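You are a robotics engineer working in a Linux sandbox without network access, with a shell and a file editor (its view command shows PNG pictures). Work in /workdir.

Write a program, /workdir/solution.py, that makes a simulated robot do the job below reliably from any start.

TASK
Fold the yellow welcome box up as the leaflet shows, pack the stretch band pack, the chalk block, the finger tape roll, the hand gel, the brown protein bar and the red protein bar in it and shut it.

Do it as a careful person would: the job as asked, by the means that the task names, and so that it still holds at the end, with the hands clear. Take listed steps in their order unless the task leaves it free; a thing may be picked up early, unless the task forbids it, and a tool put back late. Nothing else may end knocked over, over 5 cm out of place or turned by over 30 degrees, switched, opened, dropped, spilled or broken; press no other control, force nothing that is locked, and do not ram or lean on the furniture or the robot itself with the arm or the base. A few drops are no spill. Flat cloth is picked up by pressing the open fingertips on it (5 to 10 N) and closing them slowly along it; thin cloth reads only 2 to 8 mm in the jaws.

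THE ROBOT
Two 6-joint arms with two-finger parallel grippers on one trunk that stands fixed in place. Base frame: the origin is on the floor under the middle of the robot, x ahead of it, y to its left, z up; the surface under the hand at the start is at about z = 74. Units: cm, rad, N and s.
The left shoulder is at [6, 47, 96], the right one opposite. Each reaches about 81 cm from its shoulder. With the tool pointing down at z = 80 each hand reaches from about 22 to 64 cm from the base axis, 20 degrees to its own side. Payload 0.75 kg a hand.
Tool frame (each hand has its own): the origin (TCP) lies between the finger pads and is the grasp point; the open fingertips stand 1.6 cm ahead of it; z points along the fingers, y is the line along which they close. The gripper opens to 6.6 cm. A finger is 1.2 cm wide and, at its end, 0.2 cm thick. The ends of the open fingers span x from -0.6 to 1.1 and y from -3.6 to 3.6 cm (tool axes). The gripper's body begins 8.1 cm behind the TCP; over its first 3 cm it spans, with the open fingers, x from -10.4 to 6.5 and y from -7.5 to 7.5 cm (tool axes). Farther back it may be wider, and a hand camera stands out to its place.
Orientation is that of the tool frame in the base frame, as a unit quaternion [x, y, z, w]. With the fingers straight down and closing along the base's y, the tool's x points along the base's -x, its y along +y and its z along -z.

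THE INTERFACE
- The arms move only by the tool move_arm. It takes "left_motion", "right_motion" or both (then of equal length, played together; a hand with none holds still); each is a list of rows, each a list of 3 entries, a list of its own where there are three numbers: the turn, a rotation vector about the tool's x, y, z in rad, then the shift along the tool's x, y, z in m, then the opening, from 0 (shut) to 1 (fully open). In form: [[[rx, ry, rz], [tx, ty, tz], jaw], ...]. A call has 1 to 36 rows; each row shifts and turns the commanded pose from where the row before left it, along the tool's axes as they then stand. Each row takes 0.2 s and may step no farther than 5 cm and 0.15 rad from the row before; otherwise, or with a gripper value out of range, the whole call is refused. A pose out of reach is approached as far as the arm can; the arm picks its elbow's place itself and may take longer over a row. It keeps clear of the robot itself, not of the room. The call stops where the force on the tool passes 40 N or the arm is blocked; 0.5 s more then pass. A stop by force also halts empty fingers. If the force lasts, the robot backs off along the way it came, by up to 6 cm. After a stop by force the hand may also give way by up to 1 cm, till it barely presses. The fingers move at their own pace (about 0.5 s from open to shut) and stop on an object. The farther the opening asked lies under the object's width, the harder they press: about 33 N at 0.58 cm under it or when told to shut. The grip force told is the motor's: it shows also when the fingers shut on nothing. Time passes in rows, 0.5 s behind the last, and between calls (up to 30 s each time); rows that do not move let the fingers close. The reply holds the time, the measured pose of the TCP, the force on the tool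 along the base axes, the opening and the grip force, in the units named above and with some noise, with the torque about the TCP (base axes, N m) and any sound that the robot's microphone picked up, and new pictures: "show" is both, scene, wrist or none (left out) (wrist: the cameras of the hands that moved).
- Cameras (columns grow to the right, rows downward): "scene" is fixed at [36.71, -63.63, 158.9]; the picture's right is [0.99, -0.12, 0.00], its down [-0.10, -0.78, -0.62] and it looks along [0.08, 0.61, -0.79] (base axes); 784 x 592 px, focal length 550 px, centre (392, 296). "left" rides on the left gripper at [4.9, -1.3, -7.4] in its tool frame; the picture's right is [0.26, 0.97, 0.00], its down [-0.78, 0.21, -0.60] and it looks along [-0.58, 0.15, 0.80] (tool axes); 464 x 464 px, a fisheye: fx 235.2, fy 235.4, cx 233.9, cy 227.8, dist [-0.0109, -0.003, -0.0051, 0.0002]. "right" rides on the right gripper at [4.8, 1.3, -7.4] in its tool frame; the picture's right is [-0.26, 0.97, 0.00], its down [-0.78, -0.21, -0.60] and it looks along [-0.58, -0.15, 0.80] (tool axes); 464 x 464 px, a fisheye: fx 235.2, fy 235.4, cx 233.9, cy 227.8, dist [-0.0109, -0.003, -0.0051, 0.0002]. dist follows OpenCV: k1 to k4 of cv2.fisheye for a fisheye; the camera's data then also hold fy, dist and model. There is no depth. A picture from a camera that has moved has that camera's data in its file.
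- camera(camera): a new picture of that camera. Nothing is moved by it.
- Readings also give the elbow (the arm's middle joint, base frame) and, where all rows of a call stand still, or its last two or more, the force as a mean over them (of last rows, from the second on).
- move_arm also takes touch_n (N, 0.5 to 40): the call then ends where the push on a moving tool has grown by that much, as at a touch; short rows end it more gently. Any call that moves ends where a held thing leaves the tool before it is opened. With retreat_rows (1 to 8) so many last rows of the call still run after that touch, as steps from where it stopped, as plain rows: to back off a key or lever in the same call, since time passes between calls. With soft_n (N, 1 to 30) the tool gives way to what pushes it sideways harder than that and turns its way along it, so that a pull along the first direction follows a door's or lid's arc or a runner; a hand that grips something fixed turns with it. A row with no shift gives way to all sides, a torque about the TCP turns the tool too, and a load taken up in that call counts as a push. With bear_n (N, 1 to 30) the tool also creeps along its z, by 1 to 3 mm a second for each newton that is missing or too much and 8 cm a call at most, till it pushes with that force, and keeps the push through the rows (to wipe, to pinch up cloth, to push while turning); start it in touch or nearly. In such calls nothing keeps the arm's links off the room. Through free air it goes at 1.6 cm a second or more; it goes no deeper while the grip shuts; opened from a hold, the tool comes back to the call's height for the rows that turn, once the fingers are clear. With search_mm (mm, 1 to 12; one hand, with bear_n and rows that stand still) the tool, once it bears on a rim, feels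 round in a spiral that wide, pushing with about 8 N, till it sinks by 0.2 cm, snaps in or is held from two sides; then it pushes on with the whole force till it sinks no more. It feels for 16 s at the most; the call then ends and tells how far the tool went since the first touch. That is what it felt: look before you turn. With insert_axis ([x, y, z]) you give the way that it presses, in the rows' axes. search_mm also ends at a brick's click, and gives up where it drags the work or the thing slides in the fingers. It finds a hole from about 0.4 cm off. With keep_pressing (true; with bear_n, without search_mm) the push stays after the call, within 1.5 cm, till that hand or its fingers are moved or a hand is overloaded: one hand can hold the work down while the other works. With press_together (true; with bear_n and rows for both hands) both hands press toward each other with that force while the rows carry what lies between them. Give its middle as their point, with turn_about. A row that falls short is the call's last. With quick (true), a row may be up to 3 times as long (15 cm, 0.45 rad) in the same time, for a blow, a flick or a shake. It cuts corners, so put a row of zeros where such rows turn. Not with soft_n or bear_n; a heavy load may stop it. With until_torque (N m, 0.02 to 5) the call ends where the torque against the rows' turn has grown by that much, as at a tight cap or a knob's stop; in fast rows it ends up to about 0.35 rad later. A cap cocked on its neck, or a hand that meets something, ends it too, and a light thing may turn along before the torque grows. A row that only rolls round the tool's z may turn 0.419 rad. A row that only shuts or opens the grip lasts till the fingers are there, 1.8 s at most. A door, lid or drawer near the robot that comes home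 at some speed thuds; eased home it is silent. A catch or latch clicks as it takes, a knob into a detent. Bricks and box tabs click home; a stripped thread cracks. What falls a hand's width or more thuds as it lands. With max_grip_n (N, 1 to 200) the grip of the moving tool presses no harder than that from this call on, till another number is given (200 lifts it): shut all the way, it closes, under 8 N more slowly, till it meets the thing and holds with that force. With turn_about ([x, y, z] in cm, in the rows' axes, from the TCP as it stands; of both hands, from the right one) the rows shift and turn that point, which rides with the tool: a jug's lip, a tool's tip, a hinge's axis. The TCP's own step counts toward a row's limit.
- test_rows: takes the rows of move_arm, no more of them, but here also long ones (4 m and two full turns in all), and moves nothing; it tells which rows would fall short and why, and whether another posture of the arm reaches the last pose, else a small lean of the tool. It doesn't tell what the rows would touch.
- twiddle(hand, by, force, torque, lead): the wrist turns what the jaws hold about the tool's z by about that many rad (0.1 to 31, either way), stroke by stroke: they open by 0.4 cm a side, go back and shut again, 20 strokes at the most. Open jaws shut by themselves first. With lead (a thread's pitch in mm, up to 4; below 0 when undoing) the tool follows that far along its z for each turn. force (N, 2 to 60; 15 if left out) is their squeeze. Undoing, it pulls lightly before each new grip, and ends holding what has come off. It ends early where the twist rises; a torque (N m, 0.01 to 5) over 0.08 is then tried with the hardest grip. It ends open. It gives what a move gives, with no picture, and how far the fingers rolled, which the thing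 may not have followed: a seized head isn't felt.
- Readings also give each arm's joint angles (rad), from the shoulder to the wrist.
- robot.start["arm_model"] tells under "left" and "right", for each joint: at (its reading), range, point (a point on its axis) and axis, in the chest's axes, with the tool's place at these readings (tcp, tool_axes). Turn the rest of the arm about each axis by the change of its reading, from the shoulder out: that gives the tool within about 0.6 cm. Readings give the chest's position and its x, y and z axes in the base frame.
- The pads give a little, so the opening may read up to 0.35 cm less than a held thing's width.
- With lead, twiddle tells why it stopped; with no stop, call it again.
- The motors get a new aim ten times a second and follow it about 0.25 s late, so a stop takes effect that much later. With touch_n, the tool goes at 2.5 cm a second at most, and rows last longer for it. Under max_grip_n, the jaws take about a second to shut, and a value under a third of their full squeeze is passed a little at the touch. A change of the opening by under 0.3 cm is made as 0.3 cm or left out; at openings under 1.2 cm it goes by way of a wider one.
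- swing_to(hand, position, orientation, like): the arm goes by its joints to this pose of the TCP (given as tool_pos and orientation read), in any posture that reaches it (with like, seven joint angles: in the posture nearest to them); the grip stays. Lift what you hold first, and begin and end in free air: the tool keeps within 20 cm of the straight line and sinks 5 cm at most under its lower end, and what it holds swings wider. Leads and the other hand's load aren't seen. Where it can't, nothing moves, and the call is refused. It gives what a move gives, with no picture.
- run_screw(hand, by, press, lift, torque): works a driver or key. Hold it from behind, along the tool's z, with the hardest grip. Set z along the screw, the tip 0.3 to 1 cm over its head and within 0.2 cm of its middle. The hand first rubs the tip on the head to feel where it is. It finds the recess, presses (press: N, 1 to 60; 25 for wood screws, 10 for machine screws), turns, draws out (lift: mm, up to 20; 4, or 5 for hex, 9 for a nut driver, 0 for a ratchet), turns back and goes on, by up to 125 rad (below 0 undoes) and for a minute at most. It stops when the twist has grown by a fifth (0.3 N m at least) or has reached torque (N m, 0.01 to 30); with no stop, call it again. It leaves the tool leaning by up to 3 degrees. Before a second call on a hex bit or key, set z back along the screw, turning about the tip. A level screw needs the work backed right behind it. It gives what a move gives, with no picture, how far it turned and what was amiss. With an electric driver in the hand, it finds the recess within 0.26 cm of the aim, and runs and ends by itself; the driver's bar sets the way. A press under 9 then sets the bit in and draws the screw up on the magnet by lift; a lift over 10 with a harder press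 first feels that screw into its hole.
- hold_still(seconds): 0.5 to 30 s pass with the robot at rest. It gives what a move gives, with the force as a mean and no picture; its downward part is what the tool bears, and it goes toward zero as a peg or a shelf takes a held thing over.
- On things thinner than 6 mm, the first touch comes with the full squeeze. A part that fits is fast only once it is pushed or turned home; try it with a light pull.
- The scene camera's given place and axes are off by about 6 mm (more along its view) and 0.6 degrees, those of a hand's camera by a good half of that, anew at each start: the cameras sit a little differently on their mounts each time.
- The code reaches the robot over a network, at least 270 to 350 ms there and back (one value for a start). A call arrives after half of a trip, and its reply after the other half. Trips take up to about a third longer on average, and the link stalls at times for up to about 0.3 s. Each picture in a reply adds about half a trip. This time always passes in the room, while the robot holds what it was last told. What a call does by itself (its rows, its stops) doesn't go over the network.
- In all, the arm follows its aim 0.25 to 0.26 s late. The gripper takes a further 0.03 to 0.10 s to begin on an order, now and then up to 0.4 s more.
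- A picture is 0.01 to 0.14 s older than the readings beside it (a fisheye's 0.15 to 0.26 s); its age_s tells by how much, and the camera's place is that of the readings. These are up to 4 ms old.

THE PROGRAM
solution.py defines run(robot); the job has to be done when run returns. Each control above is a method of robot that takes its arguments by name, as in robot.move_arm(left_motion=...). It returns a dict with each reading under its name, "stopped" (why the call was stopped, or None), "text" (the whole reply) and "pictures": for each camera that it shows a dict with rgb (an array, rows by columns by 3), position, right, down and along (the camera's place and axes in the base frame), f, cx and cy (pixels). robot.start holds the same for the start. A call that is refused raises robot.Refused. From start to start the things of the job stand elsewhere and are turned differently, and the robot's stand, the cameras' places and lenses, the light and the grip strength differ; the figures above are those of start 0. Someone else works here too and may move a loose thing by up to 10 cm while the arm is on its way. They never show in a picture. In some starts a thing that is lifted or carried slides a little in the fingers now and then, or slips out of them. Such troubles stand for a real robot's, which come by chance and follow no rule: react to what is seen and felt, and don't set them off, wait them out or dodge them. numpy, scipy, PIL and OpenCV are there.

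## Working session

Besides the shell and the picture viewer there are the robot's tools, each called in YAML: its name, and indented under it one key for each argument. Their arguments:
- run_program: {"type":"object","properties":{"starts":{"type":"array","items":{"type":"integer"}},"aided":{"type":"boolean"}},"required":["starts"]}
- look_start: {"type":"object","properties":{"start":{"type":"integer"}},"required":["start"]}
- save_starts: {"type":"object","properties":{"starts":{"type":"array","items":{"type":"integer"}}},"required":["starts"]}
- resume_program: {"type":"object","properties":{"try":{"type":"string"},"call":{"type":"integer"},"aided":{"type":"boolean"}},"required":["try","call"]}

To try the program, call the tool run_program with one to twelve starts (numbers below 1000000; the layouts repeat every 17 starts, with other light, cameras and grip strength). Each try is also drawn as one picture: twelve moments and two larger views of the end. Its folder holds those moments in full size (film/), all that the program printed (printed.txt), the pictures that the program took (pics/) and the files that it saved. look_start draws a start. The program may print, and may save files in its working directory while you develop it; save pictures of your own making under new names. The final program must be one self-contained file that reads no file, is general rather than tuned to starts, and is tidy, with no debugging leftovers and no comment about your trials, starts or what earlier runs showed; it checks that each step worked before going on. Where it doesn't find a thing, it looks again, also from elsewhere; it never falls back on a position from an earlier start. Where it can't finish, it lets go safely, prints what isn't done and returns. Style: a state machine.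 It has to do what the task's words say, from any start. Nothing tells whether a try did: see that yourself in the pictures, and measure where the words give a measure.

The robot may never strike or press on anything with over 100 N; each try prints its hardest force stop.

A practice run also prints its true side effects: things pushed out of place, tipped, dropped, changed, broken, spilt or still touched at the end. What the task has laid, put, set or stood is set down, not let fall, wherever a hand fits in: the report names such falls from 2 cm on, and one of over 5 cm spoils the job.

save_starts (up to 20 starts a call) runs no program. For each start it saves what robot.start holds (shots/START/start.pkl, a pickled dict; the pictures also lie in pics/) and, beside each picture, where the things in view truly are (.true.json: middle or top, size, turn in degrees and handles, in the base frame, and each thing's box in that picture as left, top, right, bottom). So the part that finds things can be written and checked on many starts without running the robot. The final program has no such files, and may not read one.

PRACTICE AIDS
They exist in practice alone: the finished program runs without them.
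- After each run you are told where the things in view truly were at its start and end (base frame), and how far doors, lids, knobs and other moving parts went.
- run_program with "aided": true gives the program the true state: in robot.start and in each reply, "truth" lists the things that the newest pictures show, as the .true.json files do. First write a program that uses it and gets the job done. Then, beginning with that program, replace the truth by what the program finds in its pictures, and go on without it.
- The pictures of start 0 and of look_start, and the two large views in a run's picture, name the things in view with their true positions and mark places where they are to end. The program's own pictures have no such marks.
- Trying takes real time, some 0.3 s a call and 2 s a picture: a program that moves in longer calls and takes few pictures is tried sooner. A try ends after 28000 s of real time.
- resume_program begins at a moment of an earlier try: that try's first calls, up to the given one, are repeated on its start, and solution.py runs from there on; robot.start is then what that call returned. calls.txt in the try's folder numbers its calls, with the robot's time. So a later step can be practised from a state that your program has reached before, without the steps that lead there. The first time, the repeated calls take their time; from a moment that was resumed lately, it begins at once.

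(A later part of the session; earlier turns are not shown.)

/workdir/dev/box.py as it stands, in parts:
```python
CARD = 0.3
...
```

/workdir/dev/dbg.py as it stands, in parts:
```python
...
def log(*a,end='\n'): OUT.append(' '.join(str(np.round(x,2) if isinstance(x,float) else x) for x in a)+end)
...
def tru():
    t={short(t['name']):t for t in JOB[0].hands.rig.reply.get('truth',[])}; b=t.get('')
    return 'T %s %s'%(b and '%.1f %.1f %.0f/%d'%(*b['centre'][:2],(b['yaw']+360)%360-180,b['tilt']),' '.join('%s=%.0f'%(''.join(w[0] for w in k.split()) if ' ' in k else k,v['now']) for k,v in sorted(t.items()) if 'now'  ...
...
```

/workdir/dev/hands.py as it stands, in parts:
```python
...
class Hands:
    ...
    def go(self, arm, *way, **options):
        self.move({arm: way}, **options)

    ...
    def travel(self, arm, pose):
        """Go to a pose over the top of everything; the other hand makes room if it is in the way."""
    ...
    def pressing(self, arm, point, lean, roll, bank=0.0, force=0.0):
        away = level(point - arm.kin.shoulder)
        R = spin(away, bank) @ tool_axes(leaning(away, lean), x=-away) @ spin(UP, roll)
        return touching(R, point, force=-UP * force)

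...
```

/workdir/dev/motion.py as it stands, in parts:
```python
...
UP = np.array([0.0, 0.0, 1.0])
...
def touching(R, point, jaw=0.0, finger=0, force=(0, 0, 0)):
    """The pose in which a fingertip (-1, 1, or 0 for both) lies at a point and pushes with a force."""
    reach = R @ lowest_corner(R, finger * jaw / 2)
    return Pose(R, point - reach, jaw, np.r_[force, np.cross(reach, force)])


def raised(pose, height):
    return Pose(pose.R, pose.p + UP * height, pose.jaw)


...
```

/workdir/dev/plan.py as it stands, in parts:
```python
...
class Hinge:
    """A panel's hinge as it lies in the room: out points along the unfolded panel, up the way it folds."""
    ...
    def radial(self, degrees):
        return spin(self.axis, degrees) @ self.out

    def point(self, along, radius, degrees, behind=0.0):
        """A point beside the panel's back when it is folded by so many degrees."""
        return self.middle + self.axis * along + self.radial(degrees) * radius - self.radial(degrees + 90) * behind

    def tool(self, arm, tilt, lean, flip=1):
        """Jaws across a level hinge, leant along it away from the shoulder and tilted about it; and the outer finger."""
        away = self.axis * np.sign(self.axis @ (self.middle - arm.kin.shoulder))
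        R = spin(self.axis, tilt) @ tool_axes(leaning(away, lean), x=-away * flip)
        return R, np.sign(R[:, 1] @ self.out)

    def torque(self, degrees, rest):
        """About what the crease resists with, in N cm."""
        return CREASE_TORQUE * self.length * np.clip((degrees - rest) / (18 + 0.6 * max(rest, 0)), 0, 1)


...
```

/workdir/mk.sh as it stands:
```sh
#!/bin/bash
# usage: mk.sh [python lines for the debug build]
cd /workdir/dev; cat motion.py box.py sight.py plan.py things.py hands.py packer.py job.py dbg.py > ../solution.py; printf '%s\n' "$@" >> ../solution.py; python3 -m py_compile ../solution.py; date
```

run_program:
  starts: [103,104,105,106,107,109]
  aided: true

```text
start 103: the program ran to its end; ended at 636 s after 248 calls; force stops 0; side effects: none; picture: runs/064_start103/film.png
truly, at the start (base frame, cm): yellow welcome box middle [39.5, -3.4, 74.1], turned -168.0 degrees; stretch band pack middle [46.1, 37.8, 75.0], turned -4.0 degrees; yellow welcome box inside top [39.6, -3.6, 74.3], turned -168.0 degrees; chalk block middle [45.5, 25.7, 75.1], turned -115.0 degrees; finger tape roll middle [57.6, 28.9, 75.2], turned -113.0 degrees; hand gel middle [54.5, 21.0, 75.0], turned 3.0 degrees; brown protein bar middle [34.0, 22.1, 74.9], turned 14.0 degrees; red protein bar middle [34.3, 32.2, 74.9], turned -16.0 degrees; star collar middle [45.5, 46.0, 74.9], turned -56.0 degrees; medium green plate middle [56.5, 44.9, 79.6], turned 0.0 degrees; large red plate middle [56.5, 49.3, 80.3], turned 0.0 degrees; dumbbell bar middle [36.5, 52.0, 76.1], turned 89.0 degrees; small yellow plate middle [56.5, 40.5, 78.6], turned 0.0 degrees; large red plate middle [56.5, 53.7, 80.3], turned 0.0 degrees; star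 collar middle [45.5, 57.0, 74.9], turned -90.0 degrees; medium green plate middle [56.5, 58.1, 79.6], turned 0.0 degrees
truly, at the end (base frame, cm): yellow welcome box middle [38.6, -5.8, 74.1], turned -169.0 degrees; stretch band pack middle [46.1, 37.8, 75.0], turned -4.0 degrees; yellow welcome box inside top [38.6, -6.0, 74.3], turned -169.0 degrees; finger tape roll middle [57.6, 28.9, 75.2], turned -113.0 degrees; hand gel middle [54.5, 21.0, 75.0], turned 3.0 degrees; brown protein bar middle [34.0, 22.1, 74.9], turned 14.0 degrees; red protein bar middle [34.3, 32.2, 74.9], turned -16.0 degrees; yellow welcome box right lid wing middle [30.7, -30.4, 74.2], turned to 0.5 degrees (shut 90.0, open 0.0); yellow welcome box lid middle [42.8, -27.8, 74.2], turned to -0.1 degrees (shut 90.0, open 0.0); yellow welcome box lid flap middle [44.8, -38.0, 74.2], turned to 0.5 degrees (shut 90.0, open 0.0); yellow welcome box right back ear middle [32.4, -15.5, 77.1], turned to 89.9 degrees (shut 90.0, open 0.0); yellow welcome box back wall middle [40.7, -17.1, 74.2], turned to 0.1 degrees (shut 90.0, open 0.0); star collar middle [45.5, 46.0, 74.9], turned -56.0 degrees; dumbbell bar middle [36.5, 52.0, 76.1], turned 89.0 degrees; yellow welcome box inner wall middle [35.3, 11.3, 74.8], turned to 1.6 degrees (shut 90.0, open 0.0); yellow welcome box left back ear middle [48.0, -12.5, 77.2], turned to 89.7 degrees (shut 90.0, open 0.0)
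truly, parts that move: yellow welcome box right lid wing turns from 90 (shut) to 0 (open) degrees: 0 at the start, 0 to 0.6 on the way, 0.5 at the end; yellow welcome box lid turns from 90 (shut) to 0 (open) degrees: 0 at the start, -0.1 to 0.1 on the way, -0.1 at the end; yellow welcome box lid flap turns from 90 (shut) to 0 (open) degrees: 0 at the start, 0 to 0.7 on the way, 0.5 at the end; yellow welcome box right back ear turns from 90 (shut) to 0 (open) degrees: 0 at the start, -11.1 to 151.1 on the way, 89.9 at the end; yellow welcome box front wall turns from 90 (shut) to 0 (open) degrees: -0 at the start, -0 to 0.2 on the way, -0 at the end; yellow welcome box back wall turns from 90 (shut) to 0 (open) degrees: -0 at the start, -0.1 to 0.2 on the way, 0.1 at the end; yellow welcome box right side turns from 90 (shut) to 0 (open) degrees: 0 at the start, 0 to 145.4 on the way, 86.8 at the end; yellow welcome box wall top turns from 90 (shut) to 0 (open) degrees: -0 at the start, -0 to 10.3 on the way, 10.3 at the end
#175 crease_rim: the finger slips off the rim
#220 lock_front: the box is not seen as expected
#227 lock_front: the box is not seen as expected
#233 lock_front: the box is not seen as expected
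#239 lock_front: the box is not seen as expected
#245 lock_front: the box is not seen as expected
#247 Not done: the box is not folded up; the stretch band pack is not packed; the chalk block is not packed; the finger tape roll is not packed; the hand gel is not packed; the brown protein bar is not packed; the red protein bar is not packed; the lid is not shut

start 104: the program ran to its end; ended at 405 s after 156 calls; force stops 0; side effects: none; picture: runs/064_start104/film.png
truly, at the start (base frame, cm): yellow welcome box middle [42.3, -2.7, 74.1], turned -162.0 degrees; stretch band pack middle [48.1, 33.9, 75.0], turned -21.0 degrees; yellow welcome box inside top [42.3, -2.8, 74.3], turned -162.0 degrees; chalk block middle [46.2, 24.3, 75.1], turned -89.0 degrees; finger tape roll middle [62.1, 32.2, 75.2], turned -65.0 degrees; hand gel middle [55.4, 22.6, 75.0], turned -15.0 degrees; brown protein bar middle [33.9, 21.5, 74.9], turned 15.0 degrees; red protein bar middle [35.2, 31.1, 74.9], turned 14.0 degrees; star collar middle [45.5, 46.0, 74.9], turned -56.0 degrees; dumbbell bar middle [36.5, 52.0, 76.1], turned 89.0 degrees; small yellow plate middle [56.5, 40.5, 78.6], turned 0.0 degrees; medium green plate middle [56.5, 44.9, 79.6], turned 0.0 degrees; large red plate middle [56.5, 49.3, 80.3], turned 0.0 degrees; yellow welcome box right side middle [29.5, -6.8, 74.1], turned to 0.0 degrees (shut 90.0, open 0.0); yellow welcome box right front ear middle [26.1, 3.9, 74.1], turned to -0.0 degrees (shut 90.0, open 0.0); yellow welcome box inner wall middle [36.9, 14.0, 74.1], turned to -0.0 degrees (shut 90.0, open 0.0)
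truly, at the end (base frame, cm): yellow welcome box middle [36.8, -6.1, 74.1], turned -167.0 degrees; stretch band pack middle [48.1, 33.9, 75.0], turned -21.0 degrees; yellow welcome box inside top [36.8, -6.3, 74.3], turned -167.0 degrees; chalk block middle [46.2, 24.3, 75.1], turned -89.0 degrees; finger tape roll middle [62.1, 32.2, 75.2], turned -65.0 degrees; hand gel middle [55.4, 22.6, 75.0], turned -15.0 degrees; brown protein bar middle [33.9, 21.5, 74.9], turned 15.0 degrees; red protein bar middle [35.2, 31.1, 74.9], turned 14.0 degrees; yellow welcome box right lid wing middle [29.8, -31.0, 74.2], turned to 0.4 degrees (shut 90.0, open 0.0); yellow welcome box lid middle [41.8, -27.8, 74.2], turned to -0.0 degrees (shut 90.0, open 0.0); yellow welcome box right back ear middle [30.9, -16.0, 77.1], turned to 88.9 degrees (shut 90.0, open 0.0); yellow welcome box lid flap middle [44.2, -38.0, 74.2], turned to 0.6 degrees (shut 90.0, open 0.0); yellow welcome box back wall middle [39.3, -17.2, 74.2], turned to 0.0 degrees (shut 90.0, open 0.0); star collar middle [45.5, 46.0, 74.9], turned -56.0 degrees; dumbbell bar middle [36.5, 52.0, 76.1], turned 89.0 degrees; yellow welcome box inner wall middle [32.8, 11.0, 74.2], turned to -0.0 degrees (shut 90.0, open 0.0)
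truly, parts that move: yellow welcome box right side turns from 90 (shut) to 0 (open) degrees: 0 at the start, 0 to 143.5 on the way, 85.4 at the end; yellow welcome box right front ear turns from 90 (shut) to 0 (open) degrees: -0 at the start, -20.1 to 0.2 on the way, -7.5 at the end; yellow welcome box inner wall turns from 90 (shut) to 0 (open) degrees: -0 at the start, -0 to -0 on the way, -0 at the end; yellow welcome box right lid wing turns from 90 (shut) to 0 (open) degrees: 0 at the start, 0 to 0.4 on the way, 0.4 at the end; yellow welcome box right back ear turns from 90 (shut) to 0 (open) degrees: 0 at the start, -20 to 149.3 on the way, 88.9 at the end; yellow welcome box lid turns from 90 (shut) to 0 (open) degrees: 0 at the start, 0 to 0.1 on the way, -0 at the end; yellow welcome box lid flap turns from 90 (shut) to 0 (open) degrees: 0 at the start, 0 to 0.7 on the way, 0.6 at the end; yellow welcome box back wall turns from 90 (shut) to 0 (open) degrees: -0 at the start, -0.1 to 0.1 on the way, 0 at the end
#136 turn_ears: a place is out of reach
#141 turn_ears: a place is out of reach
#145 turn_ears: a place is out of reach
#149 turn_ears: a place is out of reach
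#153 turn_ears: a place is out of reach
#155 Not done: the box is not folded up; the stretch band pack is not packed; the chalk block is not packed; the finger tape roll is not packed; the hand gel is not packed; the brown protein bar is not packed; the red protein bar is not packed; the lid is not shut

start 105: the program ran to its end; ended at 597 s after 235 calls; force stops 0; side effects: none; picture: runs/064_start105/film.png
truly, at the start (base frame, cm): yellow welcome box middle [48.1, -2.6, 74.1], turned -173.0 degrees; stretch band pack middle [48.2, 34.0, 75.0], turned -4.0 degrees; yellow welcome box inside top [48.2, -2.8, 74.3], turned -173.0 degrees; chalk block middle [46.3, 25.7, 75.1], turned -90.0 degrees; finger tape roll middle [58.4, 33.1, 75.2], turned -111.0 degrees; hand gel middle [54.7, 25.3, 75.0], turned 11.0 degrees; brown protein bar middle [35.7, 26.8, 74.9], turned 11.0 degrees; red protein bar middle [36.2, 33.7, 74.9], turned -3.0 degrees; yellow welcome box right side middle [34.8, -4.3, 74.1], turned to 0.0 degrees (shut 90.0, open 0.0); dumbbell bar middle [36.5, 52.0, 76.1], turned 89.0 degrees; yellow welcome box right front ear middle [33.4, 6.9, 74.1], turned to -0.0 degrees (shut 90.0, open 0.0); star collar middle [45.5, 46.0, 74.9], turned -56.0 degrees; large red plate middle [56.5, 49.3, 80.3], turned 0.0 degrees; medium green plate middle [56.5, 44.9, 79.6], turned 0.0 degrees; small yellow plate middle [56.5, 40.5, 78.6], turned 0.0 degrees; large red plate middle [56.5, 53.7, 80.3], turned 0.0 degrees
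truly, at the end (base frame, cm): yellow welcome box middle [38.2, -6.5, 74.2], turned -169.0 degrees; stretch band pack middle [48.2, 34.0, 75.0], turned -4.0 degrees; yellow welcome box inside top [38.2, -6.7, 74.3], turned -169.0 degrees; chalk block middle [46.3, 25.7, 75.1], turned -90.0 degrees; finger tape roll middle [58.4, 33.1, 75.2], turned -111.0 degrees; hand gel middle [54.7, 25.3, 75.0], turned 11.0 degrees; brown protein bar middle [35.7, 26.8, 74.9], turned 11.0 degrees; red protein bar middle [36.2, 33.7, 74.9], turned -3.0 degrees; yellow welcome box right lid wing middle [30.6, -31.2, 74.2], turned to 0.2 degrees (shut 90.0, open 0.0); yellow welcome box lid middle [42.6, -28.4, 74.1], turned to 0.1 degrees (shut 90.0, open 0.0); yellow welcome box right back ear middle [32.1, -16.3, 77.1], turned to 89.6 degrees (shut 90.0, open 0.0); yellow welcome box lid flap middle [44.7, -38.7, 74.2], turned to 0.5 degrees (shut 90.0, open 0.0); yellow welcome box back wall middle [40.5, -17.7, 74.2], turned to -0.1 degrees (shut 90.0, open 0.0); star collar middle [45.5, 46.0, 74.9], turned -56.0 degrees; dumbbell bar middle [36.5, 52.0, 76.1], turned 89.0 degrees; yellow welcome box inner wall middle [35.0, 9.4, 78.3], turned to 7.5 degrees (shut 90.0, open 0.0)
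truly, parts that move: yellow welcome box right side turns from 90 (shut) to 0 (open) degrees: 0 at the start, 0 to 143.3 on the way, 85.5 at the end; yellow welcome box right front ear turns from 90 (shut) to 0 (open) degrees: -0 at the start, -19.6 to 149.7 on the way, 89.1 at the end; yellow welcome box right lid wing turns from 90 (shut) to 0 (open) degrees: 0 at the start, 0 to 0.3 on the way, 0.2 at the end; yellow welcome box right back ear turns from 90 (shut) to 0 (open) degrees: 0 at the start, -7.6 to 150.7 on the way, 89.6 at the end; yellow welcome box lid turns from 90 (shut) to 0 (open) degrees: 0 at the start, -0.1 to 0.1 on the way, 0.1 at the end; yellow welcome box lid flap turns from 90 (shut) to 0 (open) degrees: 0 at the start, 0 to 0.7 on the way, 0.5 at the end; yellow welcome box back wall turns from 90 (shut) to 0 (open) degrees: -0 at the start, -0.1 to 0.2 on the way, -0.1 at the end; yellow welcome box front wall turns from 90 (shut) to 0 (open) degrees: -0 at the start, -0 to 56 on the way, 18.2 at the end
#207 lock_front: the box is not seen as expected
#214 lock_front: the box is not seen as expected
#220 lock_front: the box is not seen as expected
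#226 lock_front: the box is not seen as expected
#232 lock_front: the box is not seen as expected
#234 Not done: the box is not folded up; the stretch band pack is not packed; the chalk block is not packed; the finger tape roll is not packed; the hand gel is not packed; the brown protein bar is not packed; the red protein bar is not packed; the lid is not shut

start 106: the program ran to its end; ended at 623 s after 236 calls; force stops 0; side effects: none; picture: runs/064_start106/film.png
truly, at the start (base frame, cm): yellow welcome box middle [41.6, -0.7, 74.1], turned -153.0 degrees; stretch band pack middle [45.7, 34.3, 75.0], turned 7.0 degrees; yellow welcome box inside top [41.7, -0.9, 74.3], turned -153.0 degrees; chalk block middle [45.3, 26.7, 75.1], turned -86.0 degrees; finger tape roll middle [56.2, 34.0, 75.2], turned -110.0 degrees; hand gel middle [54.9, 24.8, 75.0], turned -5.0 degrees; brown protein bar middle [32.7, 25.2, 74.9], turned 7.0 degrees; red protein bar middle [34.0, 33.0, 74.9], turned -22.0 degrees; yellow welcome box right front ear middle [24.6, 3.3, 74.1], turned to -0.0 degrees (shut 90.0, open 0.0); yellow welcome box front wall middle [36.5, 9.5, 74.1], turned to -0.0 degrees (shut 90.0, open 0.0); yellow welcome box wall top middle [35.1, 12.2, 74.1], turned to -0.0 degrees (shut 90.0, open 0.0); yellow welcome box right side middle [29.6, -6.7, 74.1], turned to 0.0 degrees (shut 90.0, open 0.0); yellow welcome box inner wall middle [33.8, 15.0, 74.1], turned to -0.0 degrees (shut 90.0, open 0.0); yellow welcome box right back ear middle [34.7, -16.8, 74.1], turned to 0.0 degrees (shut 90.0, open 0.0); yellow welcome box left front ear middle [48.6, 15.3, 74.1], turned to -0.0 degrees (shut 90.0, open 0.0); yellow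 welcome box back wall middle [46.8, -10.9, 74.1], turned to -0.0 degrees (shut 90.0, open 0.0)
truly, at the end (base frame, cm): yellow welcome box middle [36.3, -7.2, 74.2], turned -168.0 degrees; stretch band pack middle [45.7, 34.3, 75.0], turned 7.0 degrees; yellow welcome box inside top [36.3, -7.4, 74.3], turned -168.0 degrees; chalk block middle [45.3, 26.7, 75.1], turned -86.0 degrees; finger tape roll middle [56.2, 34.0, 75.2], turned -110.0 degrees; hand gel middle [54.9, 24.8, 75.0], turned -5.0 degrees; brown protein bar middle [32.7, 25.2, 74.9], turned 7.0 degrees; red protein bar middle [34.0, 33.0, 74.9], turned -22.0 degrees; yellow welcome box right lid wing middle [29.1, -32.0, 74.2], turned to 0.3 degrees (shut 90.0, open 0.0); yellow welcome box lid middle [41.1, -29.0, 74.1], turned to 0.0 degrees (shut 90.0, open 0.0); yellow welcome box right back ear middle [30.3, -17.1, 77.1], turned to 89.6 degrees (shut 90.0, open 0.0); yellow welcome box lid flap middle [43.3, -39.2, 74.2], turned to 0.6 degrees (shut 90.0, open 0.0); yellow welcome box back wall middle [38.7, -18.4, 74.2], turned to -0.0 degrees (shut 90.0, open 0.0); dumbbell bar middle [36.5, 52.0, 76.1], turned 89.0 degrees; star collar middle [45.5, 46.0, 74.9], turned -56.0 degrees; yellow welcome box left back ear middle [45.9, -13.7, 77.2], turned to 89.4 degrees (shut 90.0, open 0.0)
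truly, parts that move: yellow welcome box right front ear turns from 90 (shut) to 0 (open) degrees: -0 at the start, -16.7 to 148.8 on the way, 88.6 at the end; yellow welcome box front wall turns from 90 (shut) to 0 (open) degrees: -0 at the start, -0.1 to 0.5 on the way, 0.4 at the end; yellow welcome box wall top turns from 90 (shut) to 0 (open) degrees: -0 at the start, -0.5 to 1 on the way, -0.3 at the end; yellow welcome box right side turns from 90 (shut) to 0 (open) degrees: 0 at the start, 0 to 142.3 on the way, 85 at the end; yellow welcome box inner wall turns from 90 (shut) to 0 (open) degrees: -0 at the start, -0.5 to -0 on the way, -0.4 at the end; yellow welcome box right back ear turns from 90 (shut) to 0 (open) degrees: 0 at the start, -4.4 to 150.5 on the way, 89.6 at the end; yellow welcome box left front ear turns from 90 (shut) to 0 (open) degrees: -0 at the start, -16.7 to 148.6 on the way, 88.4 at the end; yellow welcome box back wall turns from 90 (shut) to 0 (open) degrees: -0 at the start, -0.1 to 0.1 on the way, -0 at the end
#208 lock_front: the box is not seen as expected
#214 lock_front: the box is not seen as expected
#220 lock_front: the box is not seen as expected
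#226 lock_front: the box is not seen as expected
#232 lock_front: the box is not seen as expected
#234 Not done: the box is not folded up; the stretch band pack is not packed; the chalk block is not packed; the finger tape roll is not packed; the hand gel is not packed; the brown protein bar is not packed; the red protein bar is not packed; the lid is not shut

start 107: the program ran to its end; ended at 1112 s after 457 calls; force stops 0; side effects: none; picture: runs/064_start107/film.png
truly, at the start (base frame, cm): yellow welcome box middle [40.0, -4.3, 74.1], turned 168.0 degrees; stretch band pack middle [46.5, 35.3, 75.0], turned 10.0 degrees; yellow welcome box inside top [39.9, -4.4, 74.3], turned 168.0 degrees; chalk block middle [46.5, 26.7, 75.1], turned -87.0 degrees; finger tape roll middle [61.1, 31.6, 75.2], turned -87.0 degrees; hand gel middle [58.2, 21.5, 75.0], turned -4.0 degrees; brown protein bar middle [35.2, 24.2, 74.9], turned 15.0 degrees; red protein bar middle [34.9, 33.4, 74.9], turned 27.0 degrees; yellow welcome box right side middle [26.8, -1.6, 74.1], turned to 0.0 degrees (shut 90.0, open 0.0); yellow welcome box front wall middle [42.3, 6.9, 74.1], turned to -0.0 degrees (shut 90.0, open 0.0); yellow welcome box right front ear middle [29.1, 9.4, 74.1], turned to -0.0 degrees (shut 90.0, open 0.0); yellow welcome box wall top middle [42.9, 10.0, 74.1], turned to -0.0 degrees (shut 90.0, open 0.0); yellow welcome box inner wall middle [43.5, 12.9, 74.1], turned to -0.0 degrees (shut 90.0, open 0.0); yellow welcome box back wall middle [37.7, -15.5, 74.1], turned to -0.0 degrees (shut 90.0, open 0.0); yellow welcome box right back ear middle [24.6, -12.6, 74.1], turned to 0.0 degrees (shut 90.0, open 0.0); dumbbell bar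 middle [36.5, 52.0, 76.1], turned 89.0 degrees
truly, at the end (base frame, cm): yellow welcome box inside top [40.6, 3.8, 74.3], turned 180.0 degrees; yellow welcome box wall top middle [40.6, 12.3, 79.7], turned to 89.8 degrees (shut 90.0, open 0.0); star collar middle [45.5, 46.0, 74.9], turned -56.0 degrees; yellow welcome box front wall middle [40.6, 12.6, 76.9], turned to 89.5 degrees (shut 90.0, open 0.0); dumbbell bar middle [36.5, 52.0, 76.1], turned 89.0 degrees; yellow welcome box inner wall middle [40.6, 11.9, 76.9], turned to 89.5 degrees (shut 90.0, open 0.0); yellow welcome box lid flap middle [40.6, 11.5, 76.7], turned to 85.4 degrees (shut 90.0, open 0.0); small yellow plate middle [56.5, 40.5, 78.6], turned 0.0 degrees; medium green plate middle [56.5, 44.9, 79.6], turned 0.0 degrees; large red plate middle [56.5, 49.3, 80.3], turned 0.0 degrees; yellow welcome box right side middle [29.9, 4.0, 76.9], turned to 89.7 degrees (shut 90.0, open 0.0); yellow welcome box back wall middle [40.6, -4.8, 76.9], turned to 87.9 degrees (shut 90.0, open 0.0); yellow welcome box right lid wing middle [30.5, 3.5, 77.2], turned to 94.4 degrees (shut 90.0, open 0.0); yellow welcome box lid middle [40.6, 3.2, 79.3], turned to 94.4 degrees (shut 90.0, open 0.0); star collar middle [45.5, 57.0, 74.9], turned -90.0 degrees; large red plate middle [56.5, 53.7, 80.3], turned 0.0 degrees
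truly, parts that move: yellow welcome box right side turns from 90 (shut) to 0 (open) degrees: 0 at the start, 0 to 144 on the way, 89.7 at the end; yellow welcome box front wall turns from 90 (shut) to 0 (open) degrees: -0 at the start, -0.1 to 90.3 on the way, 89.5 at the end; yellow welcome box right front ear turns from 90 (shut) to 0 (open) degrees: -0 at the start, -21.6 to 149.6 on the way, 89.6 at the end; yellow welcome box wall top turns from 90 (shut) to 0 (open) degrees: -0 at the start, -0 to 97.8 on the way, 89.8 at the end; yellow welcome box inner wall turns from 90 (shut) to 0 (open) degrees: -0 at the start, -0.1 to 107.9 on the way, 89.5 at the end; yellow welcome box back wall turns from 90 (shut) to 0 (open) degrees: -0 at the start, -0.2 to 90.5 on the way, 87.9 at the end; yellow welcome box right back ear turns from 90 (shut) to 0 (open) degrees: 0 at the start, -21.5 to 149.4 on the way, 89.6 at the end; yellow welcome box left side turns from 90 (shut) to 0 (open) degrees: 0 at the start, 0 to 142.1 on the way, 89.7 at the end
#457 The box is folded, packed and shut.

start 109: the program ran to its end; ended at 958 s after 380 calls; force stops 0; side effects: wb band was dropped, not set down; stretch band pack was let fall 7 cm into its place; picture: runs/064_start109/film.png
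truly, at the start (base frame, cm): yellow welcome box middle [43.3, -2.3, 74.1], turned -161.0 degrees; stretch band pack middle [45.7, 35.3, 75.0], turned -3.0 degrees; yellow welcome box inside top [43.4, -2.5, 74.3], turned -161.0 degrees; chalk block middle [46.3, 26.9, 75.1], turned -69.0 degrees; finger tape roll middle [57.0, 33.7, 75.2], turned -85.0 degrees; hand gel middle [55.7, 24.5, 75.0], turned -15.0 degrees; brown protein bar middle [32.2, 24.2, 74.9], turned -3.0 degrees; red protein bar middle [33.2, 32.2, 74.9], turned 8.0 degrees; yellow welcome box right front ear middle [27.0, 3.9, 74.1], turned to -0.0 degrees (shut 90.0, open 0.0); yellow welcome box right side middle [30.7, -6.7, 74.1], turned to 0.0 degrees (shut 90.0, open 0.0); yellow welcome box front wall middle [39.6, 8.5, 74.1], turned to -0.0 degrees (shut 90.0, open 0.0); yellow welcome box wall top middle [38.6, 11.4, 74.1], turned to -0.0 degrees (shut 90.0, open 0.0); yellow welcome box inner wall middle [37.6, 14.3, 74.1], turned to -0.0 degrees (shut 90.0, open 0.0); yellow welcome box right back ear middle [34.4, -17.3, 74.1], turned to 0.0 degrees (shut 90.0, open 0.0); yellow welcome box back wall middle [47.1, -13.1, 74.1], turned to -0.0 degrees (shut 90.0, open 0.0); star collar middle [45.5, 46.0, 74.9], turned -56.0 degrees
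truly, at the end (base frame, cm): yellow welcome box middle [41.3, 3.4, 74.1], turned -179.0 degrees; stretch band pack middle [44.2, 14.7, 75.0], turned 3.0 degrees; yellow welcome box inside top [41.3, 3.2, 74.3], turned -179.0 degrees; chalk block middle [46.3, 26.9, 75.1], turned -69.0 degrees; finger tape roll middle [57.0, 33.7, 75.2], turned -85.0 degrees; hand gel middle [55.7, 24.5, 75.0], turned -15.0 degrees; brown protein bar middle [32.2, 24.2, 74.9], turned -3.0 degrees; red protein bar middle [33.2, 32.2, 74.9], turned 8.0 degrees; yellow welcome box lid flap middle [41.7, -21.8, 89.8], turned to 66.8 degrees (shut 90.0, open 0.0); yellow welcome box right lid wing middle [31.5, -15.1, 84.5], turned to 93.7 degrees (shut 90.0, open 0.0); yellow welcome box lid middle [41.6, -16.0, 82.6], turned to -0.1 degrees (shut 90.0, open 0.0); yellow welcome box wall top middle [41.2, 11.8, 79.7], turned to 90.5 degrees (shut 90.0, open 0.0); yellow welcome box right front ear middle [33.5, 11.6, 76.9], turned to 89.6 degrees (shut 90.0, open 0.0); star collar middle [45.5, 46.0, 74.9], turned -56.0 degrees; yellow welcome box left lid wing middle [51.7, -14.8, 84.5], turned to 93.4 degrees (shut 90.0, open 0.0); yellow welcome box front wall middle [41.2, 12.1, 76.9], turned to 89.5 degrees (shut 90.0, open 0.0)
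truly, parts that move: yellow welcome box right front ear turns from 90 (shut) to 0 (open) degrees: -0 at the start, -19.6 to 149.5 on the way, 89.6 at the end; yellow welcome box right side turns from 90 (shut) to 0 (open) degrees: 0 at the start, 0 to 143.3 on the way, 89.2 at the end; yellow welcome box front wall turns from 90 (shut) to 0 (open) degrees: -0 at the start, -0.1 to 90.6 on the way, 89.5 at the end; yellow welcome box wall top turns from 90 (shut) to 0 (open) degrees: -0 at the start, -0 to 98 on the way, 90.5 at the end; yellow welcome box inner wall turns from 90 (shut) to 0 (open) degrees: -0 at the start, -0.1 to 106 on the way, 88.8 at the end; yellow welcome box right back ear turns from 90 (shut) to 0 (open) degrees: 0 at the start, -19.6 to 150.2 on the way, 89.6 at the end; yellow welcome box back wall turns from 90 (shut) to 0 (open) degrees: -0 at the start, -1.2 to 90.5 on the way, 38.2 at the end; yellow welcome box right lid wing turns from 90 (shut) to 0 (open) degrees: 0 at the start, 0 to 157.1 on the way, 93.7 at the end
#341 STOP stopped in row 14 (left hand): the held thing left the tool; the commanded pose is now the measured one
#341 pack: an arm was stopped
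#353 pack: a place is out of reach
#361 pack: a place is out of reach
#369 pack: a place is out of reach
#377 pack: a place is out of reach
#379 Not done: the stretch band pack is not packed; the chalk block is not packed; the finger tape roll is not packed; the hand gel is not packed; the brown protein bar is not packed; the red protein bar is not packed; the lid is not shut
```

```bash
cd /workdir && for s in 103 105 106; do echo "=== $s"; sed -n '/MARK crease_rim /,/MARK lock_front /p' runs/064_start$s/dbg.txt | sed 's/  */ /g' | cut -c1-170; done
```

```text
=== 103
== MARK crease_rim #148 t=414
#148 choose set_to_work [2, 20, 0, 1, 33, 40, 30, 15] [2.7 1.37] 4.2s
#152 set_to_work r d [-0.08 0.25 0.22] F [ 2. 0. 22.] op 0.00 
#153 set_to_work r d [-0.09 0.23 0.22] F [ 3. 2. 29.] op 0.00 
#154 V [38.58 -6.17] 10.6 q 0.94 {} T 38.4 -6.1 11/0 fbe=90 ffe=89 fs=85 nfe=89 ns=87
#155 start_flap l d [-0.22 -0.04 0.02] F [-4. 4. 2.] op 3.28 
#156 start_flap l d [-0.4 -0.08 0.04] F [-8. 11. 6.] op 3.35 
#157 start_flap l d [-0.35 0.11 0.01] F [-8. 18. 19.] op 3.38 r d [-0.08 0.24 0.22] F [ 2. -1. 28.] op 0.00 
#158 start_flap l d [-0.97 -2.17 0.69] F [-0. 1. -4.] op 3.17 
#159 start_flap l d [ 0.1 -0.15 0.43] F [ 3. -4. -2.] op 3.17 r d [-0.09 0.23 0.23] F [ 1. -1. 31.] op 0.00 
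#161 V [38.55 -6.17] 10.7 q 0.94 {} T 38.4 -6.1 11/0 fbe=90 ffe=89 fs=85 nfe=89 ns=87
#162 start_flap l d [-0.03 -0.1 0.27] F [-3. 4. 2.] op 3.17 
#163 start_flap l d [-0.38 -0.09 0.02] F [-9. 14. 10.] op 3.28 
#164 start_flap l d [-0.33 -0.09 0. ] F [-9. 19. 17.] op 3.31 r d [-0.07 0.23 0.2 ] F [ 1. -4. 32.] op 0.00 
#165 start_flap l d [-1.16 -2.63 0.75] F [-1. 2. -2.] op 3.17 
#166 start_flap l d [0.05 0.02 0.18] F [ 4. -4. -2.] op 3.17 r d [-0.09 0.23 0.23] F [ 0. -2. 32.] op 0.00 
#168 V [38.51 -6.17] 10.7 q 0.94 {} T 38.4 -6.1 11/0 fbe=90 ffe=89 fs=85 nfe=89 ns=87
#169 start_flap l d [ 0.11 -0.1 0.23] F [-3. 4. 2.] op 3.17 
#170 start_flap l d [-0.3 -0.07 0.02] F [-7. 9. 6.] op 3.24 
#171 start_flap l d [-0.26 -0.1 0.01] F [-11. 24. 19.] op 3.35 r d [-0.06 0.22 0.2 ] F [ 3. -4. 30.] op 0.00 
#172 start_flap l d [-1.43 -2.96 0.79] F [-1. -0. -4.] op 3.17 
#173 start_flap l d [-0.03 -0.11 0.31] F [ 4. -5. -2.] op 3.17 r d [-0.11 0.21 0.22] F [ 3. 1. 28.] op 0.00 
#175 V [38.56 -6.2 ] 10.6 q 0.94 {} T 38.4 -6.1 11/0 fbe=90 ffe=89 fs=85 nfe=89 ns=87
!! #175 crease_rim: the finger slips off the rim
#180 V [38.81 -6.16] 10.2 q 0.94 {} T 38.4 -6.0 11/0 fbe=90 ffe=89 fs=85 nbe=90 nfe=89 ns=87
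== MARK crease_rim2 #180 t=486
#180 choose set_to_work [2, 20, 0, 1, 33, 40, 30, 15] [2.7 1.44] 3.9s
#183 set_to_work r d [-0.13 0.15 0.24] F [ 2. -1. 22.] op 0.00 
#184 set_to_work r d [-0.15 0.16 0.25] F [ 3. 2. 28.] op 0.00 
#185 V [38.57 -6.06] 10.5 q 0.93 {} T 38.4 -6.0 11/0 fbe=90 ffe=89 fs=85 nfe=89 ns=87
#186 start_flap l d [0.14 0.04 0.46] F [-5. 4. 2.] op 3.20 
#187 start_flap l d [-0.47 -0.83 0.42] F [-4. 5. 1.] op 3.20 
#188 start_flap l d [-0.48 -0.43 -0.11] F [-1. 8. 10.] op 3.20 r d [-0.14 0.16 0.24] F [ 3. -0. 29.] op 0.00 
#189 start_flap l d [-0.68 -1.93 0.71] F [ 1. 0. -3.] op 3.20 
#190 start_flap l d [ 0.04 -0.09 0.37] F [ 4. -4. -2.] op 3.20 r d [-0.15 0.14 0.23] F [ 1. 0. 30.] op 0.00 
#191 fold_flap l d [-0.36 0.18 -0.13] F [-4. 3. 2.] op 3.20 
#192 fold_flap l d [-0.24 -0.79 0.75] F [-4. 5. 1.] op 3.20 
#193 fold_flap l d [0.02 0.06 0.26] F [ 1. -1. 2.] op 3.20 
== MARK raise_front #194 t=520
#194 choose set_to_work [0, 20, 0, 1, 25, 10, 0, 15] [2.82 1.59] 0.5s
#198 set_to_work r d [0.01 0.23 0.28] F [-1. -2. 29.] op 0.00 
#199 set_to_work r d [0.01 0.23 0.28] F [ 2. -0. 31.] op 0.00 
#200 V [38.29 -5.84] 10.5 q 0.78 {} T 38.5 -5.9 11/0 fbe=90 fs=85 nbe=90 ns=87
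#201 fold_flap l d [-0.53 0.24 -0.1 ] F [-5. 5. 6.] op 6.59 
#202 fold_flap l d [-0.4 -0.39 0.43] F [-5. 8. 0.] op 6.59 
#203 fold_flap l d [-0.13 -0.07 0.16] F [ 5. -7. -2.] op 6.59 
== MARK roll_front #204 t=547
#204 choose set_to_work [0, 0, 24, 10, 0, 15] [2.01 1.78] 0.5s
#208 set_to_work r d [-0.02 0.12 0.29] F [-3. -4. 27.] op 0.00 
#209 set_to_work r d [-0.02 0.12 0.29] F [-1. -3. 31.] op 0.00 
#210 V [38.64 -5.78] 10.4 q 0.79 {} T 38.6 -5.9 11/0 fbe=90 fs=85 inner=2 nbe=90 ns=87 rim=10
#211 roll_front l d [-0.16 -0.12 0.34] F [-3. 3. 2.] op 0.00 
#212 roll_front l d [-0.68 0.55 -1.23] F [-5. 7. 2.] op 5.11 
#214 roll_front l d [-0.46 0.83 -1.31] F [ 5. -8. -2.] op 2.88 
#215 squeeze_front l d [ 0.4 -0.45 0.5 ] F [ 1. -2. -3.] op 0.00 
#216 squeeze_front l d [-0.73 0.97 -1.67] F [ 4. -5. 7.] op 0.00 
#217 squeeze_front l d [-0.12 0.14 -0.06] F [ 3. -4. -3.] op 6.59 
== MARK lock_front #218 t=580
=== 105
== MARK crease_rim #166 t=440
#166 choose set_to_work [2, 20, 0, 1, 33, 40, 30, 15] [2.7 1.41] 4.4s
#170 set_to_work r d [-0.13 -0. 0.03] F [-1. 0. 21.] op 0.00 
#171 set_to_work r d [-0.14 -0.01 0.03] F [ 4. 6. 27.] op 0.00 
#172 V [38.12 -6.7 ] 11.4 q 0.97 {} T 38.2 -6.5 12/0 fbe=89 ffe=89 fs=85 nfe=89 ns=86
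#173 start_flap l d [-0.2 -0.04 0.24] F [-2. 4. 3.] op 3.31 
#174 start_flap l d [-0.19 -0.07 0.21] F [-8. 13. 8.] op 3.43 
#175 start_flap l d [-0.25 0.07 -0.03] F [-7. 16. 20.] op 3.25 r d [-0.13 -0.03 0.02] F [ 3. 2. 27.] op 0.00 
#176 start_flap l d [-0.75 -2.01 0.69] F [-1. 2. -4.] op 3.23 
#177 start_flap l d [ 0.05 -0.2 0.37] F [ 4. -4. -2.] op 3.23 r d [-0.16 -0.04 0.04] F [ 3. 5. 28.] op 0.00 
#178 fold_flap l d [-0.2 0.19 -0.11] F [-4. 5. 7.] op 3.23 
#179 fold_flap l d [-0.07 -0.76 0.69] F [-4. 5. 2.] op 3.23 
#180 fold_flap l d [-0. -0.09 0.25] F [ 0. -2. 2.] op 3.23 
== MARK raise_front #181 t=480
#181 choose set_to_work [0, 20, 0, 1, 25, 10, 0, 15] [2.82 1.62] 0.4s
#185 set_to_work r d [-0.14 -0.02 0.05] F [-2. -2. 24.] op 0.00 
#186 set_to_work r d [-0.14 -0.02 0.04] F [ 2. 0. 30.] op 0.00 
#187 V [37.75 -6.57] 11.3 q 0.84 {} T 38.2 -6.5 11/0 fbe=89 fs=85 nbe=90 ns=86
#188 fold_flap l d [-0.29 0.41 0.02] F [-7. 9. 12.] op 6.60 
#189 fold_flap l d [ 0.04 -0.18 0.46] F [-5. 10. 2.] op 6.60 
#190 fold_flap l d [0.04 0.06 0.34] F [ 2. -3. 1.] op 6.60 
== MARK roll_front #191 t=506
#191 choose set_to_work [0, 0, 24, 10, 0, 15] [1.81 1.88] 0.7s
#195 set_to_work r d [0.05 0.01 0.06] F [ 0. -1. 23.] op 0.00 
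#196 set_to_work r d [0.05 0.01 0.05] F [ 4. 4. 31.] op 0.00 
#197 V [37.79 -4.84] 11.2 q 0.89 {} T 38.2 -6.6 11/0 fbe=89 fs=85 inner=8 nbe=90 ns=86 rim=22
#198 roll_front l d [0.01 0.03 0.14] F [-1. -0. 2.] op 0.00 
#199 roll_front l d [-0.48 0.56 -1.26] F [-3. 6. 2.] op 5.15 
#201 roll_front l d [-0.61 0.53 -1.32] F [ 4. -9. -0.] op 2.85 
#202 squeeze_front l d [ 0.34 -0.22 0.87] F [ 1. -3. -3.] op 0.00 
#203 squeeze_front l d [-0.62 1.03 -1.39] F [ 1. -2. 4.] op 0.00 
#204 squeeze_front l d [-0.05 0.21 -0.02] F [ 2. -3. -3.] op 6.57 
== MARK lock_front #205 t=540
=== 106
== MARK crease_rim #167 t=455
#167 choose set_to_work [0, 20, 20, 1, 33, 40, 0, 15] [2.7 1.54] 4.5s
#171 set_to_work r d [-0.03 0.08 0.32] F [ 1. 3. 24.] op 0.00 
#172 set_to_work r d [-0.03 0.07 0.33] F [ 4. 5. 27.] op 0.00 
#173 V [37.41 -7.06] 12.8 q 1.0 {} T 36.3 -7.1 12/0 fbe=89 ffe=88 fs=85 nfe=89 ns=85 rim=1
#174 start_flap l d [-0.18 -0.03 0.16] F [-2. 4. 3.] op 3.30 
#175 start_flap l d [-0.16 -0.08 0.15] F [-4. 13. 7.] op 3.39 
#176 start_flap l d [-0.39 0.38 -0.03] F [-10. 23. 26.] op 3.39 r d [-0.04 0.02 0.3 ] F [ 3. -0. 27.] op 0.00 
#177 start_flap l d [-0.78 -2.06 0.83] F [ 0. 0. -3.] op 3.18 
#178 start_flap l d [-0.12 -0.13 0.34] F [ 3. -4. -3.] op 3.18 r d [-0.06 0.03 0.31] F [ 3. 5. 28.] op 0.00 
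#179 fold_flap l d [-0.27 0.27 -0.07] F [-7. 7. 12.] op 3.25 
#180 fold_flap l d [-0.18 -0.91 0.77] F [-2. 5. 2.] op 3.18 
#181 fold_flap l d [-0.11 0. 0.04] F [ 0. -1. 3.] op 3.18 
== MARK raise_front #182 t=497
#182 choose set_to_work [0, 20, 0, 1, 33, 10, 90, 0] [2.82 1.5 ] 0.6s
#186 set_to_work r d [ 0.08 -0.18 0.21] F [ 1. 1. 24.] op 0.00 
#187 set_to_work r d [ 0.09 -0.19 0.21] F [ 2. 2. 30.] op 0.00 
#188 V [37.01 -6.91] 12.7 q 0.79 {} T 36.3 -7.2 12/0 fbe=89 fs=85 nbe=90 ns=85
#189 fold_flap l d [-0.36 0.38 0. ] F [-6. 9. 11.] op 6.59 
#190 fold_flap l d [-0.34 -0.27 0.35] F [-5. 7. -1.] op 6.59 
#191 fold_flap l d [-0.19 0.05 0.01] F [ 3. -6. -2.] op 6.59 
== MARK roll_front #192 t=526
#192 choose set_to_work [0, 0, 32, 22, 0, 15] [1.95 1.68] 0.7s
#196 set_to_work r d [-0.01 0.17 0.18] F [ 2. 1. 21.] op 0.00 
#197 set_to_work r d [0. 0.15 0.19] F [ 5. 3. 32.] op 0.00 
#198 V [37.6 -7.06] 12.4 q 0.76 {} T 36.3 -7.2 12/0 fbe=89 fs=85 nbe=90 ns=85
#199 roll_front l d [-0.14 -0.03 0.15] F [-3. 3. 3.] op 0.00 
#200 roll_front l d [-0.59 0.56 -1.25] F [-2. 3. 2.] op 5.10 
#202 roll_front l d [-0.63 0.92 -1.56] F [ 5. -10. -3.] op 2.90 
#203 squeeze_front l d [ 0.31 -0.38 0.56] F [-0. 1. -2.] op 0.00 
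#204 squeeze_front l d [-0.52 0.85 -1.62] F [ 3. -4. 11.] op 0.00 
#205 squeeze_front l d [-0.01 0.08 -0.43] F [ 2. -4. -4.] op 6.58 
== MARK lock_front #206 t=564
```

```bash
cd /workdir && cat > dev/x1.py <<'E'
def SCRIPT(job):
    h=job.hands; L,R=h.left,h.right
    hp=h.box(-3,6,CARD)
    h.travel(R,raised(h.pressing(R,hp,28,30),0.8)); h.go(R,h.pressing(R,hp-UP*0.1,28,30,0,24),step=0.5); h.holder=R
    first=True
    for tilt,lean,dig,thrust,jaw in [(t,l,d,10,3.2) for d in (15,5) for l in (0,12,25) for t in (20,10,4)]+[(20,0,15,10,6.6),(20,0,22,10,3.2),(30,0,15,10,3.2),(30,20,15,10,3.2)]:
        hinge=Hinge(h.box,'rim'); Rt,outer=hinge.tool(L,-tilt,lean,1); width=6.0; along=1
        def pose(angle, push, outside=0.0, down=0.0):
            lift = hinge.radial(angle + 90) * hinge.torque(angle, 0) / width * (push > 0)
            force = lift - hinge.radial(angle) * push - UP * down
            return touching(Rt, hinge.point(along, width + outside, angle, CARD / 2), jaw, outer, force)
        if first: h.travel(L,raised(pose(0,0,1.2),1.5)); first=False
        h.rig.go(L, raised(pose(0, 0, 1.2), 1.2),raised(pose(0, 0, 1.2), 0.7),pose(0, 0, 1.2, 3), pose(0, 5, -0.15, 3), step=0.7, rest=1)
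        miss = L.p - pose(0, 0).p; felt = miss - hinge.axis * (miss @ hinge.axis); hinge.middle = hinge.middle + felt
        h.rig.go(L,pose(0, 0, 0.5, 3), pose(0, 0, 0.5, dig), pose(0, thrust, 0, dig),step=0.7); d0=(L.p-L.aim[1])@h.box.R
        h.rig.go(L,pose(4,thrust),pose(11,thrust),step=1.2,show='wrist'); d1=(L.p-L.aim[1])@h.box.R
        log('RES',tilt,lean,dig,thrust,jaw,'felt',felt@h.box.R,'d0',d0,'d1',d1,'SLIP' if d1[1]<-0.8 else 'ok',tru())
        h.rig.go(L,pose(6,thrust/2),raised(pose(6,0,1.2),0.5),step=0.8)
E
./mk.sh "RESUME=('064_start106','crease_rim')" "$(cat dev/x1.py)"
```

```text
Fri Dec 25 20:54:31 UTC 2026
```

resume_program:
  try: "064_start106"
  call: 167
  aided: true

```text
start 106: the program ran to its end; ended at 642 s after 93 calls; force stops 1, the hardest at 42 N; side effects: wb box is still touched; picture: runs/065_start106/film.png
truly, at the start (base frame, cm): yellow welcome box middle [41.6, -0.7, 74.1], turned -153.0 degrees; stretch band pack middle [45.7, 34.3, 75.0], turned 7.0 degrees; yellow welcome box inside top [41.7, -0.9, 74.3], turned -153.0 degrees; chalk block middle [45.3, 26.7, 75.1], turned -86.0 degrees; finger tape roll middle [56.2, 34.0, 75.2], turned -110.0 degrees; hand gel middle [54.9, 24.8, 75.0], turned -5.0 degrees; brown protein bar middle [32.7, 25.2, 74.9], turned 7.0 degrees; red protein bar middle [34.0, 33.0, 74.9], turned -22.0 degrees; yellow welcome box right front ear middle [24.6, 3.3, 74.1], turned to -0.0 degrees (shut 90.0, open 0.0); yellow welcome box front wall middle [36.5, 9.5, 74.1], turned to -0.0 degrees (shut 90.0, open 0.0); yellow welcome box wall top middle [35.1, 12.2, 74.1], turned to -0.0 degrees (shut 90.0, open 0.0); yellow welcome box right side middle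 [29.6, -6.7, 74.1], turned to 0.0 degrees (shut 90.0, open 0.0); yellow welcome box inner wall middle [33.8, 15.0, 74.1], turned to -0.0 degrees (shut 90.0, open 0.0); yellow welcome box right back ear middle [34.7, -16.8, 74.1], turned to 0.0 degrees (shut 90.0, open 0.0); yellow welcome box left front ear middle [48.6, 15.3, 74.1], turned to -0.0 degrees (shut 90.0, open 0.0); yellow welcome box back wall middle [46.8, -10.9, 74.1], turned to -0.0 degrees (shut 90.0, open 0.0)
truly, at the end (base frame, cm): yellow welcome box middle [36.5, -8.0, 74.1], turned -173.0 degrees; stretch band pack middle [45.7, 34.3, 75.0], turned 7.0 degrees; yellow welcome box inside top [36.6, -8.1, 74.3], turned -173.0 degrees; chalk block middle [45.3, 26.7, 75.1], turned -86.0 degrees; finger tape roll middle [56.2, 34.0, 75.2], turned -110.0 degrees; hand gel middle [54.9, 24.8, 75.0], turned -5.0 degrees; brown protein bar middle [32.7, 25.2, 74.9], turned 7.0 degrees; red protein bar middle [34.0, 33.0, 74.9], turned -22.0 degrees; yellow welcome box inner wall middle [34.3, 9.4, 74.2], turned to 0.5 degrees (shut 90.0, open 0.0); yellow welcome box right front ear middle [27.5, -0.7, 77.2], turned to 88.5 degrees (shut 90.0, open 0.0); yellow welcome box front wall middle [35.0, 3.4, 74.2], turned to 0.1 degrees (shut 90.0, open 0.0); yellow welcome box wall top middle [34.6, 6.4, 74.2], turned to 0.4 degrees (shut 90.0, open 0.0); yellow welcome box right side middle [25.7, -9.4, 76.9], turned to 84.9 degrees (shut 90.0, open 0.0); yellow welcome box left front ear middle [43.3, 1.4, 77.2], turned to 88.3 degrees (shut 90.0, open 0.0); yellow welcome box right back ear middle [29.7, -17.3, 77.2], turned to 89.5 degrees (shut 90.0, open 0.0); yellow welcome box left side middle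 [47.3, -6.6, 76.9], turned to 84.8 degrees (shut 90.0, open 0.0)
truly, parts that move: yellow welcome box right front ear turns from 90 (shut) to 0 (open) degrees: -0 at the start, -16.7 to 148.8 on the way, 88.5 at the end; yellow welcome box front wall turns from 90 (shut) to 0 (open) degrees: -0 at the start, -0.1 to 3.1 on the way, 0.1 at the end; yellow welcome box wall top turns from 90 (shut) to 0 (open) degrees: -0 at the start, -0.2 to 3 on the way, 0.4 at the end; yellow welcome box right side turns from 90 (shut) to 0 (open) degrees: 0 at the start, 0 to 142.3 on the way, 84.9 at the end; yellow welcome box inner wall turns from 90 (shut) to 0 (open) degrees: -0 at the start, -0 to 2.9 on the way, 0.5 at the end; yellow welcome box right back ear turns from 90 (shut) to 0 (open) degrees: 0 at the start, -4.4 to 150.5 on the way, 89.5 at the end; yellow welcome box left front ear turns from 90 (shut) to 0 (open) degrees: -0 at the start, -16.7 to 148.6 on the way, 88.3 at the end; yellow welcome box back wall turns from 90 (shut) to 0 (open) degrees: -0 at the start, -0 to 0.1 on the way, 0 at the end
#258 STOP stopped in row 6 (left hand): the force on the tool passed its limit at 42 N (the readings are from after the stop); the commanded
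```

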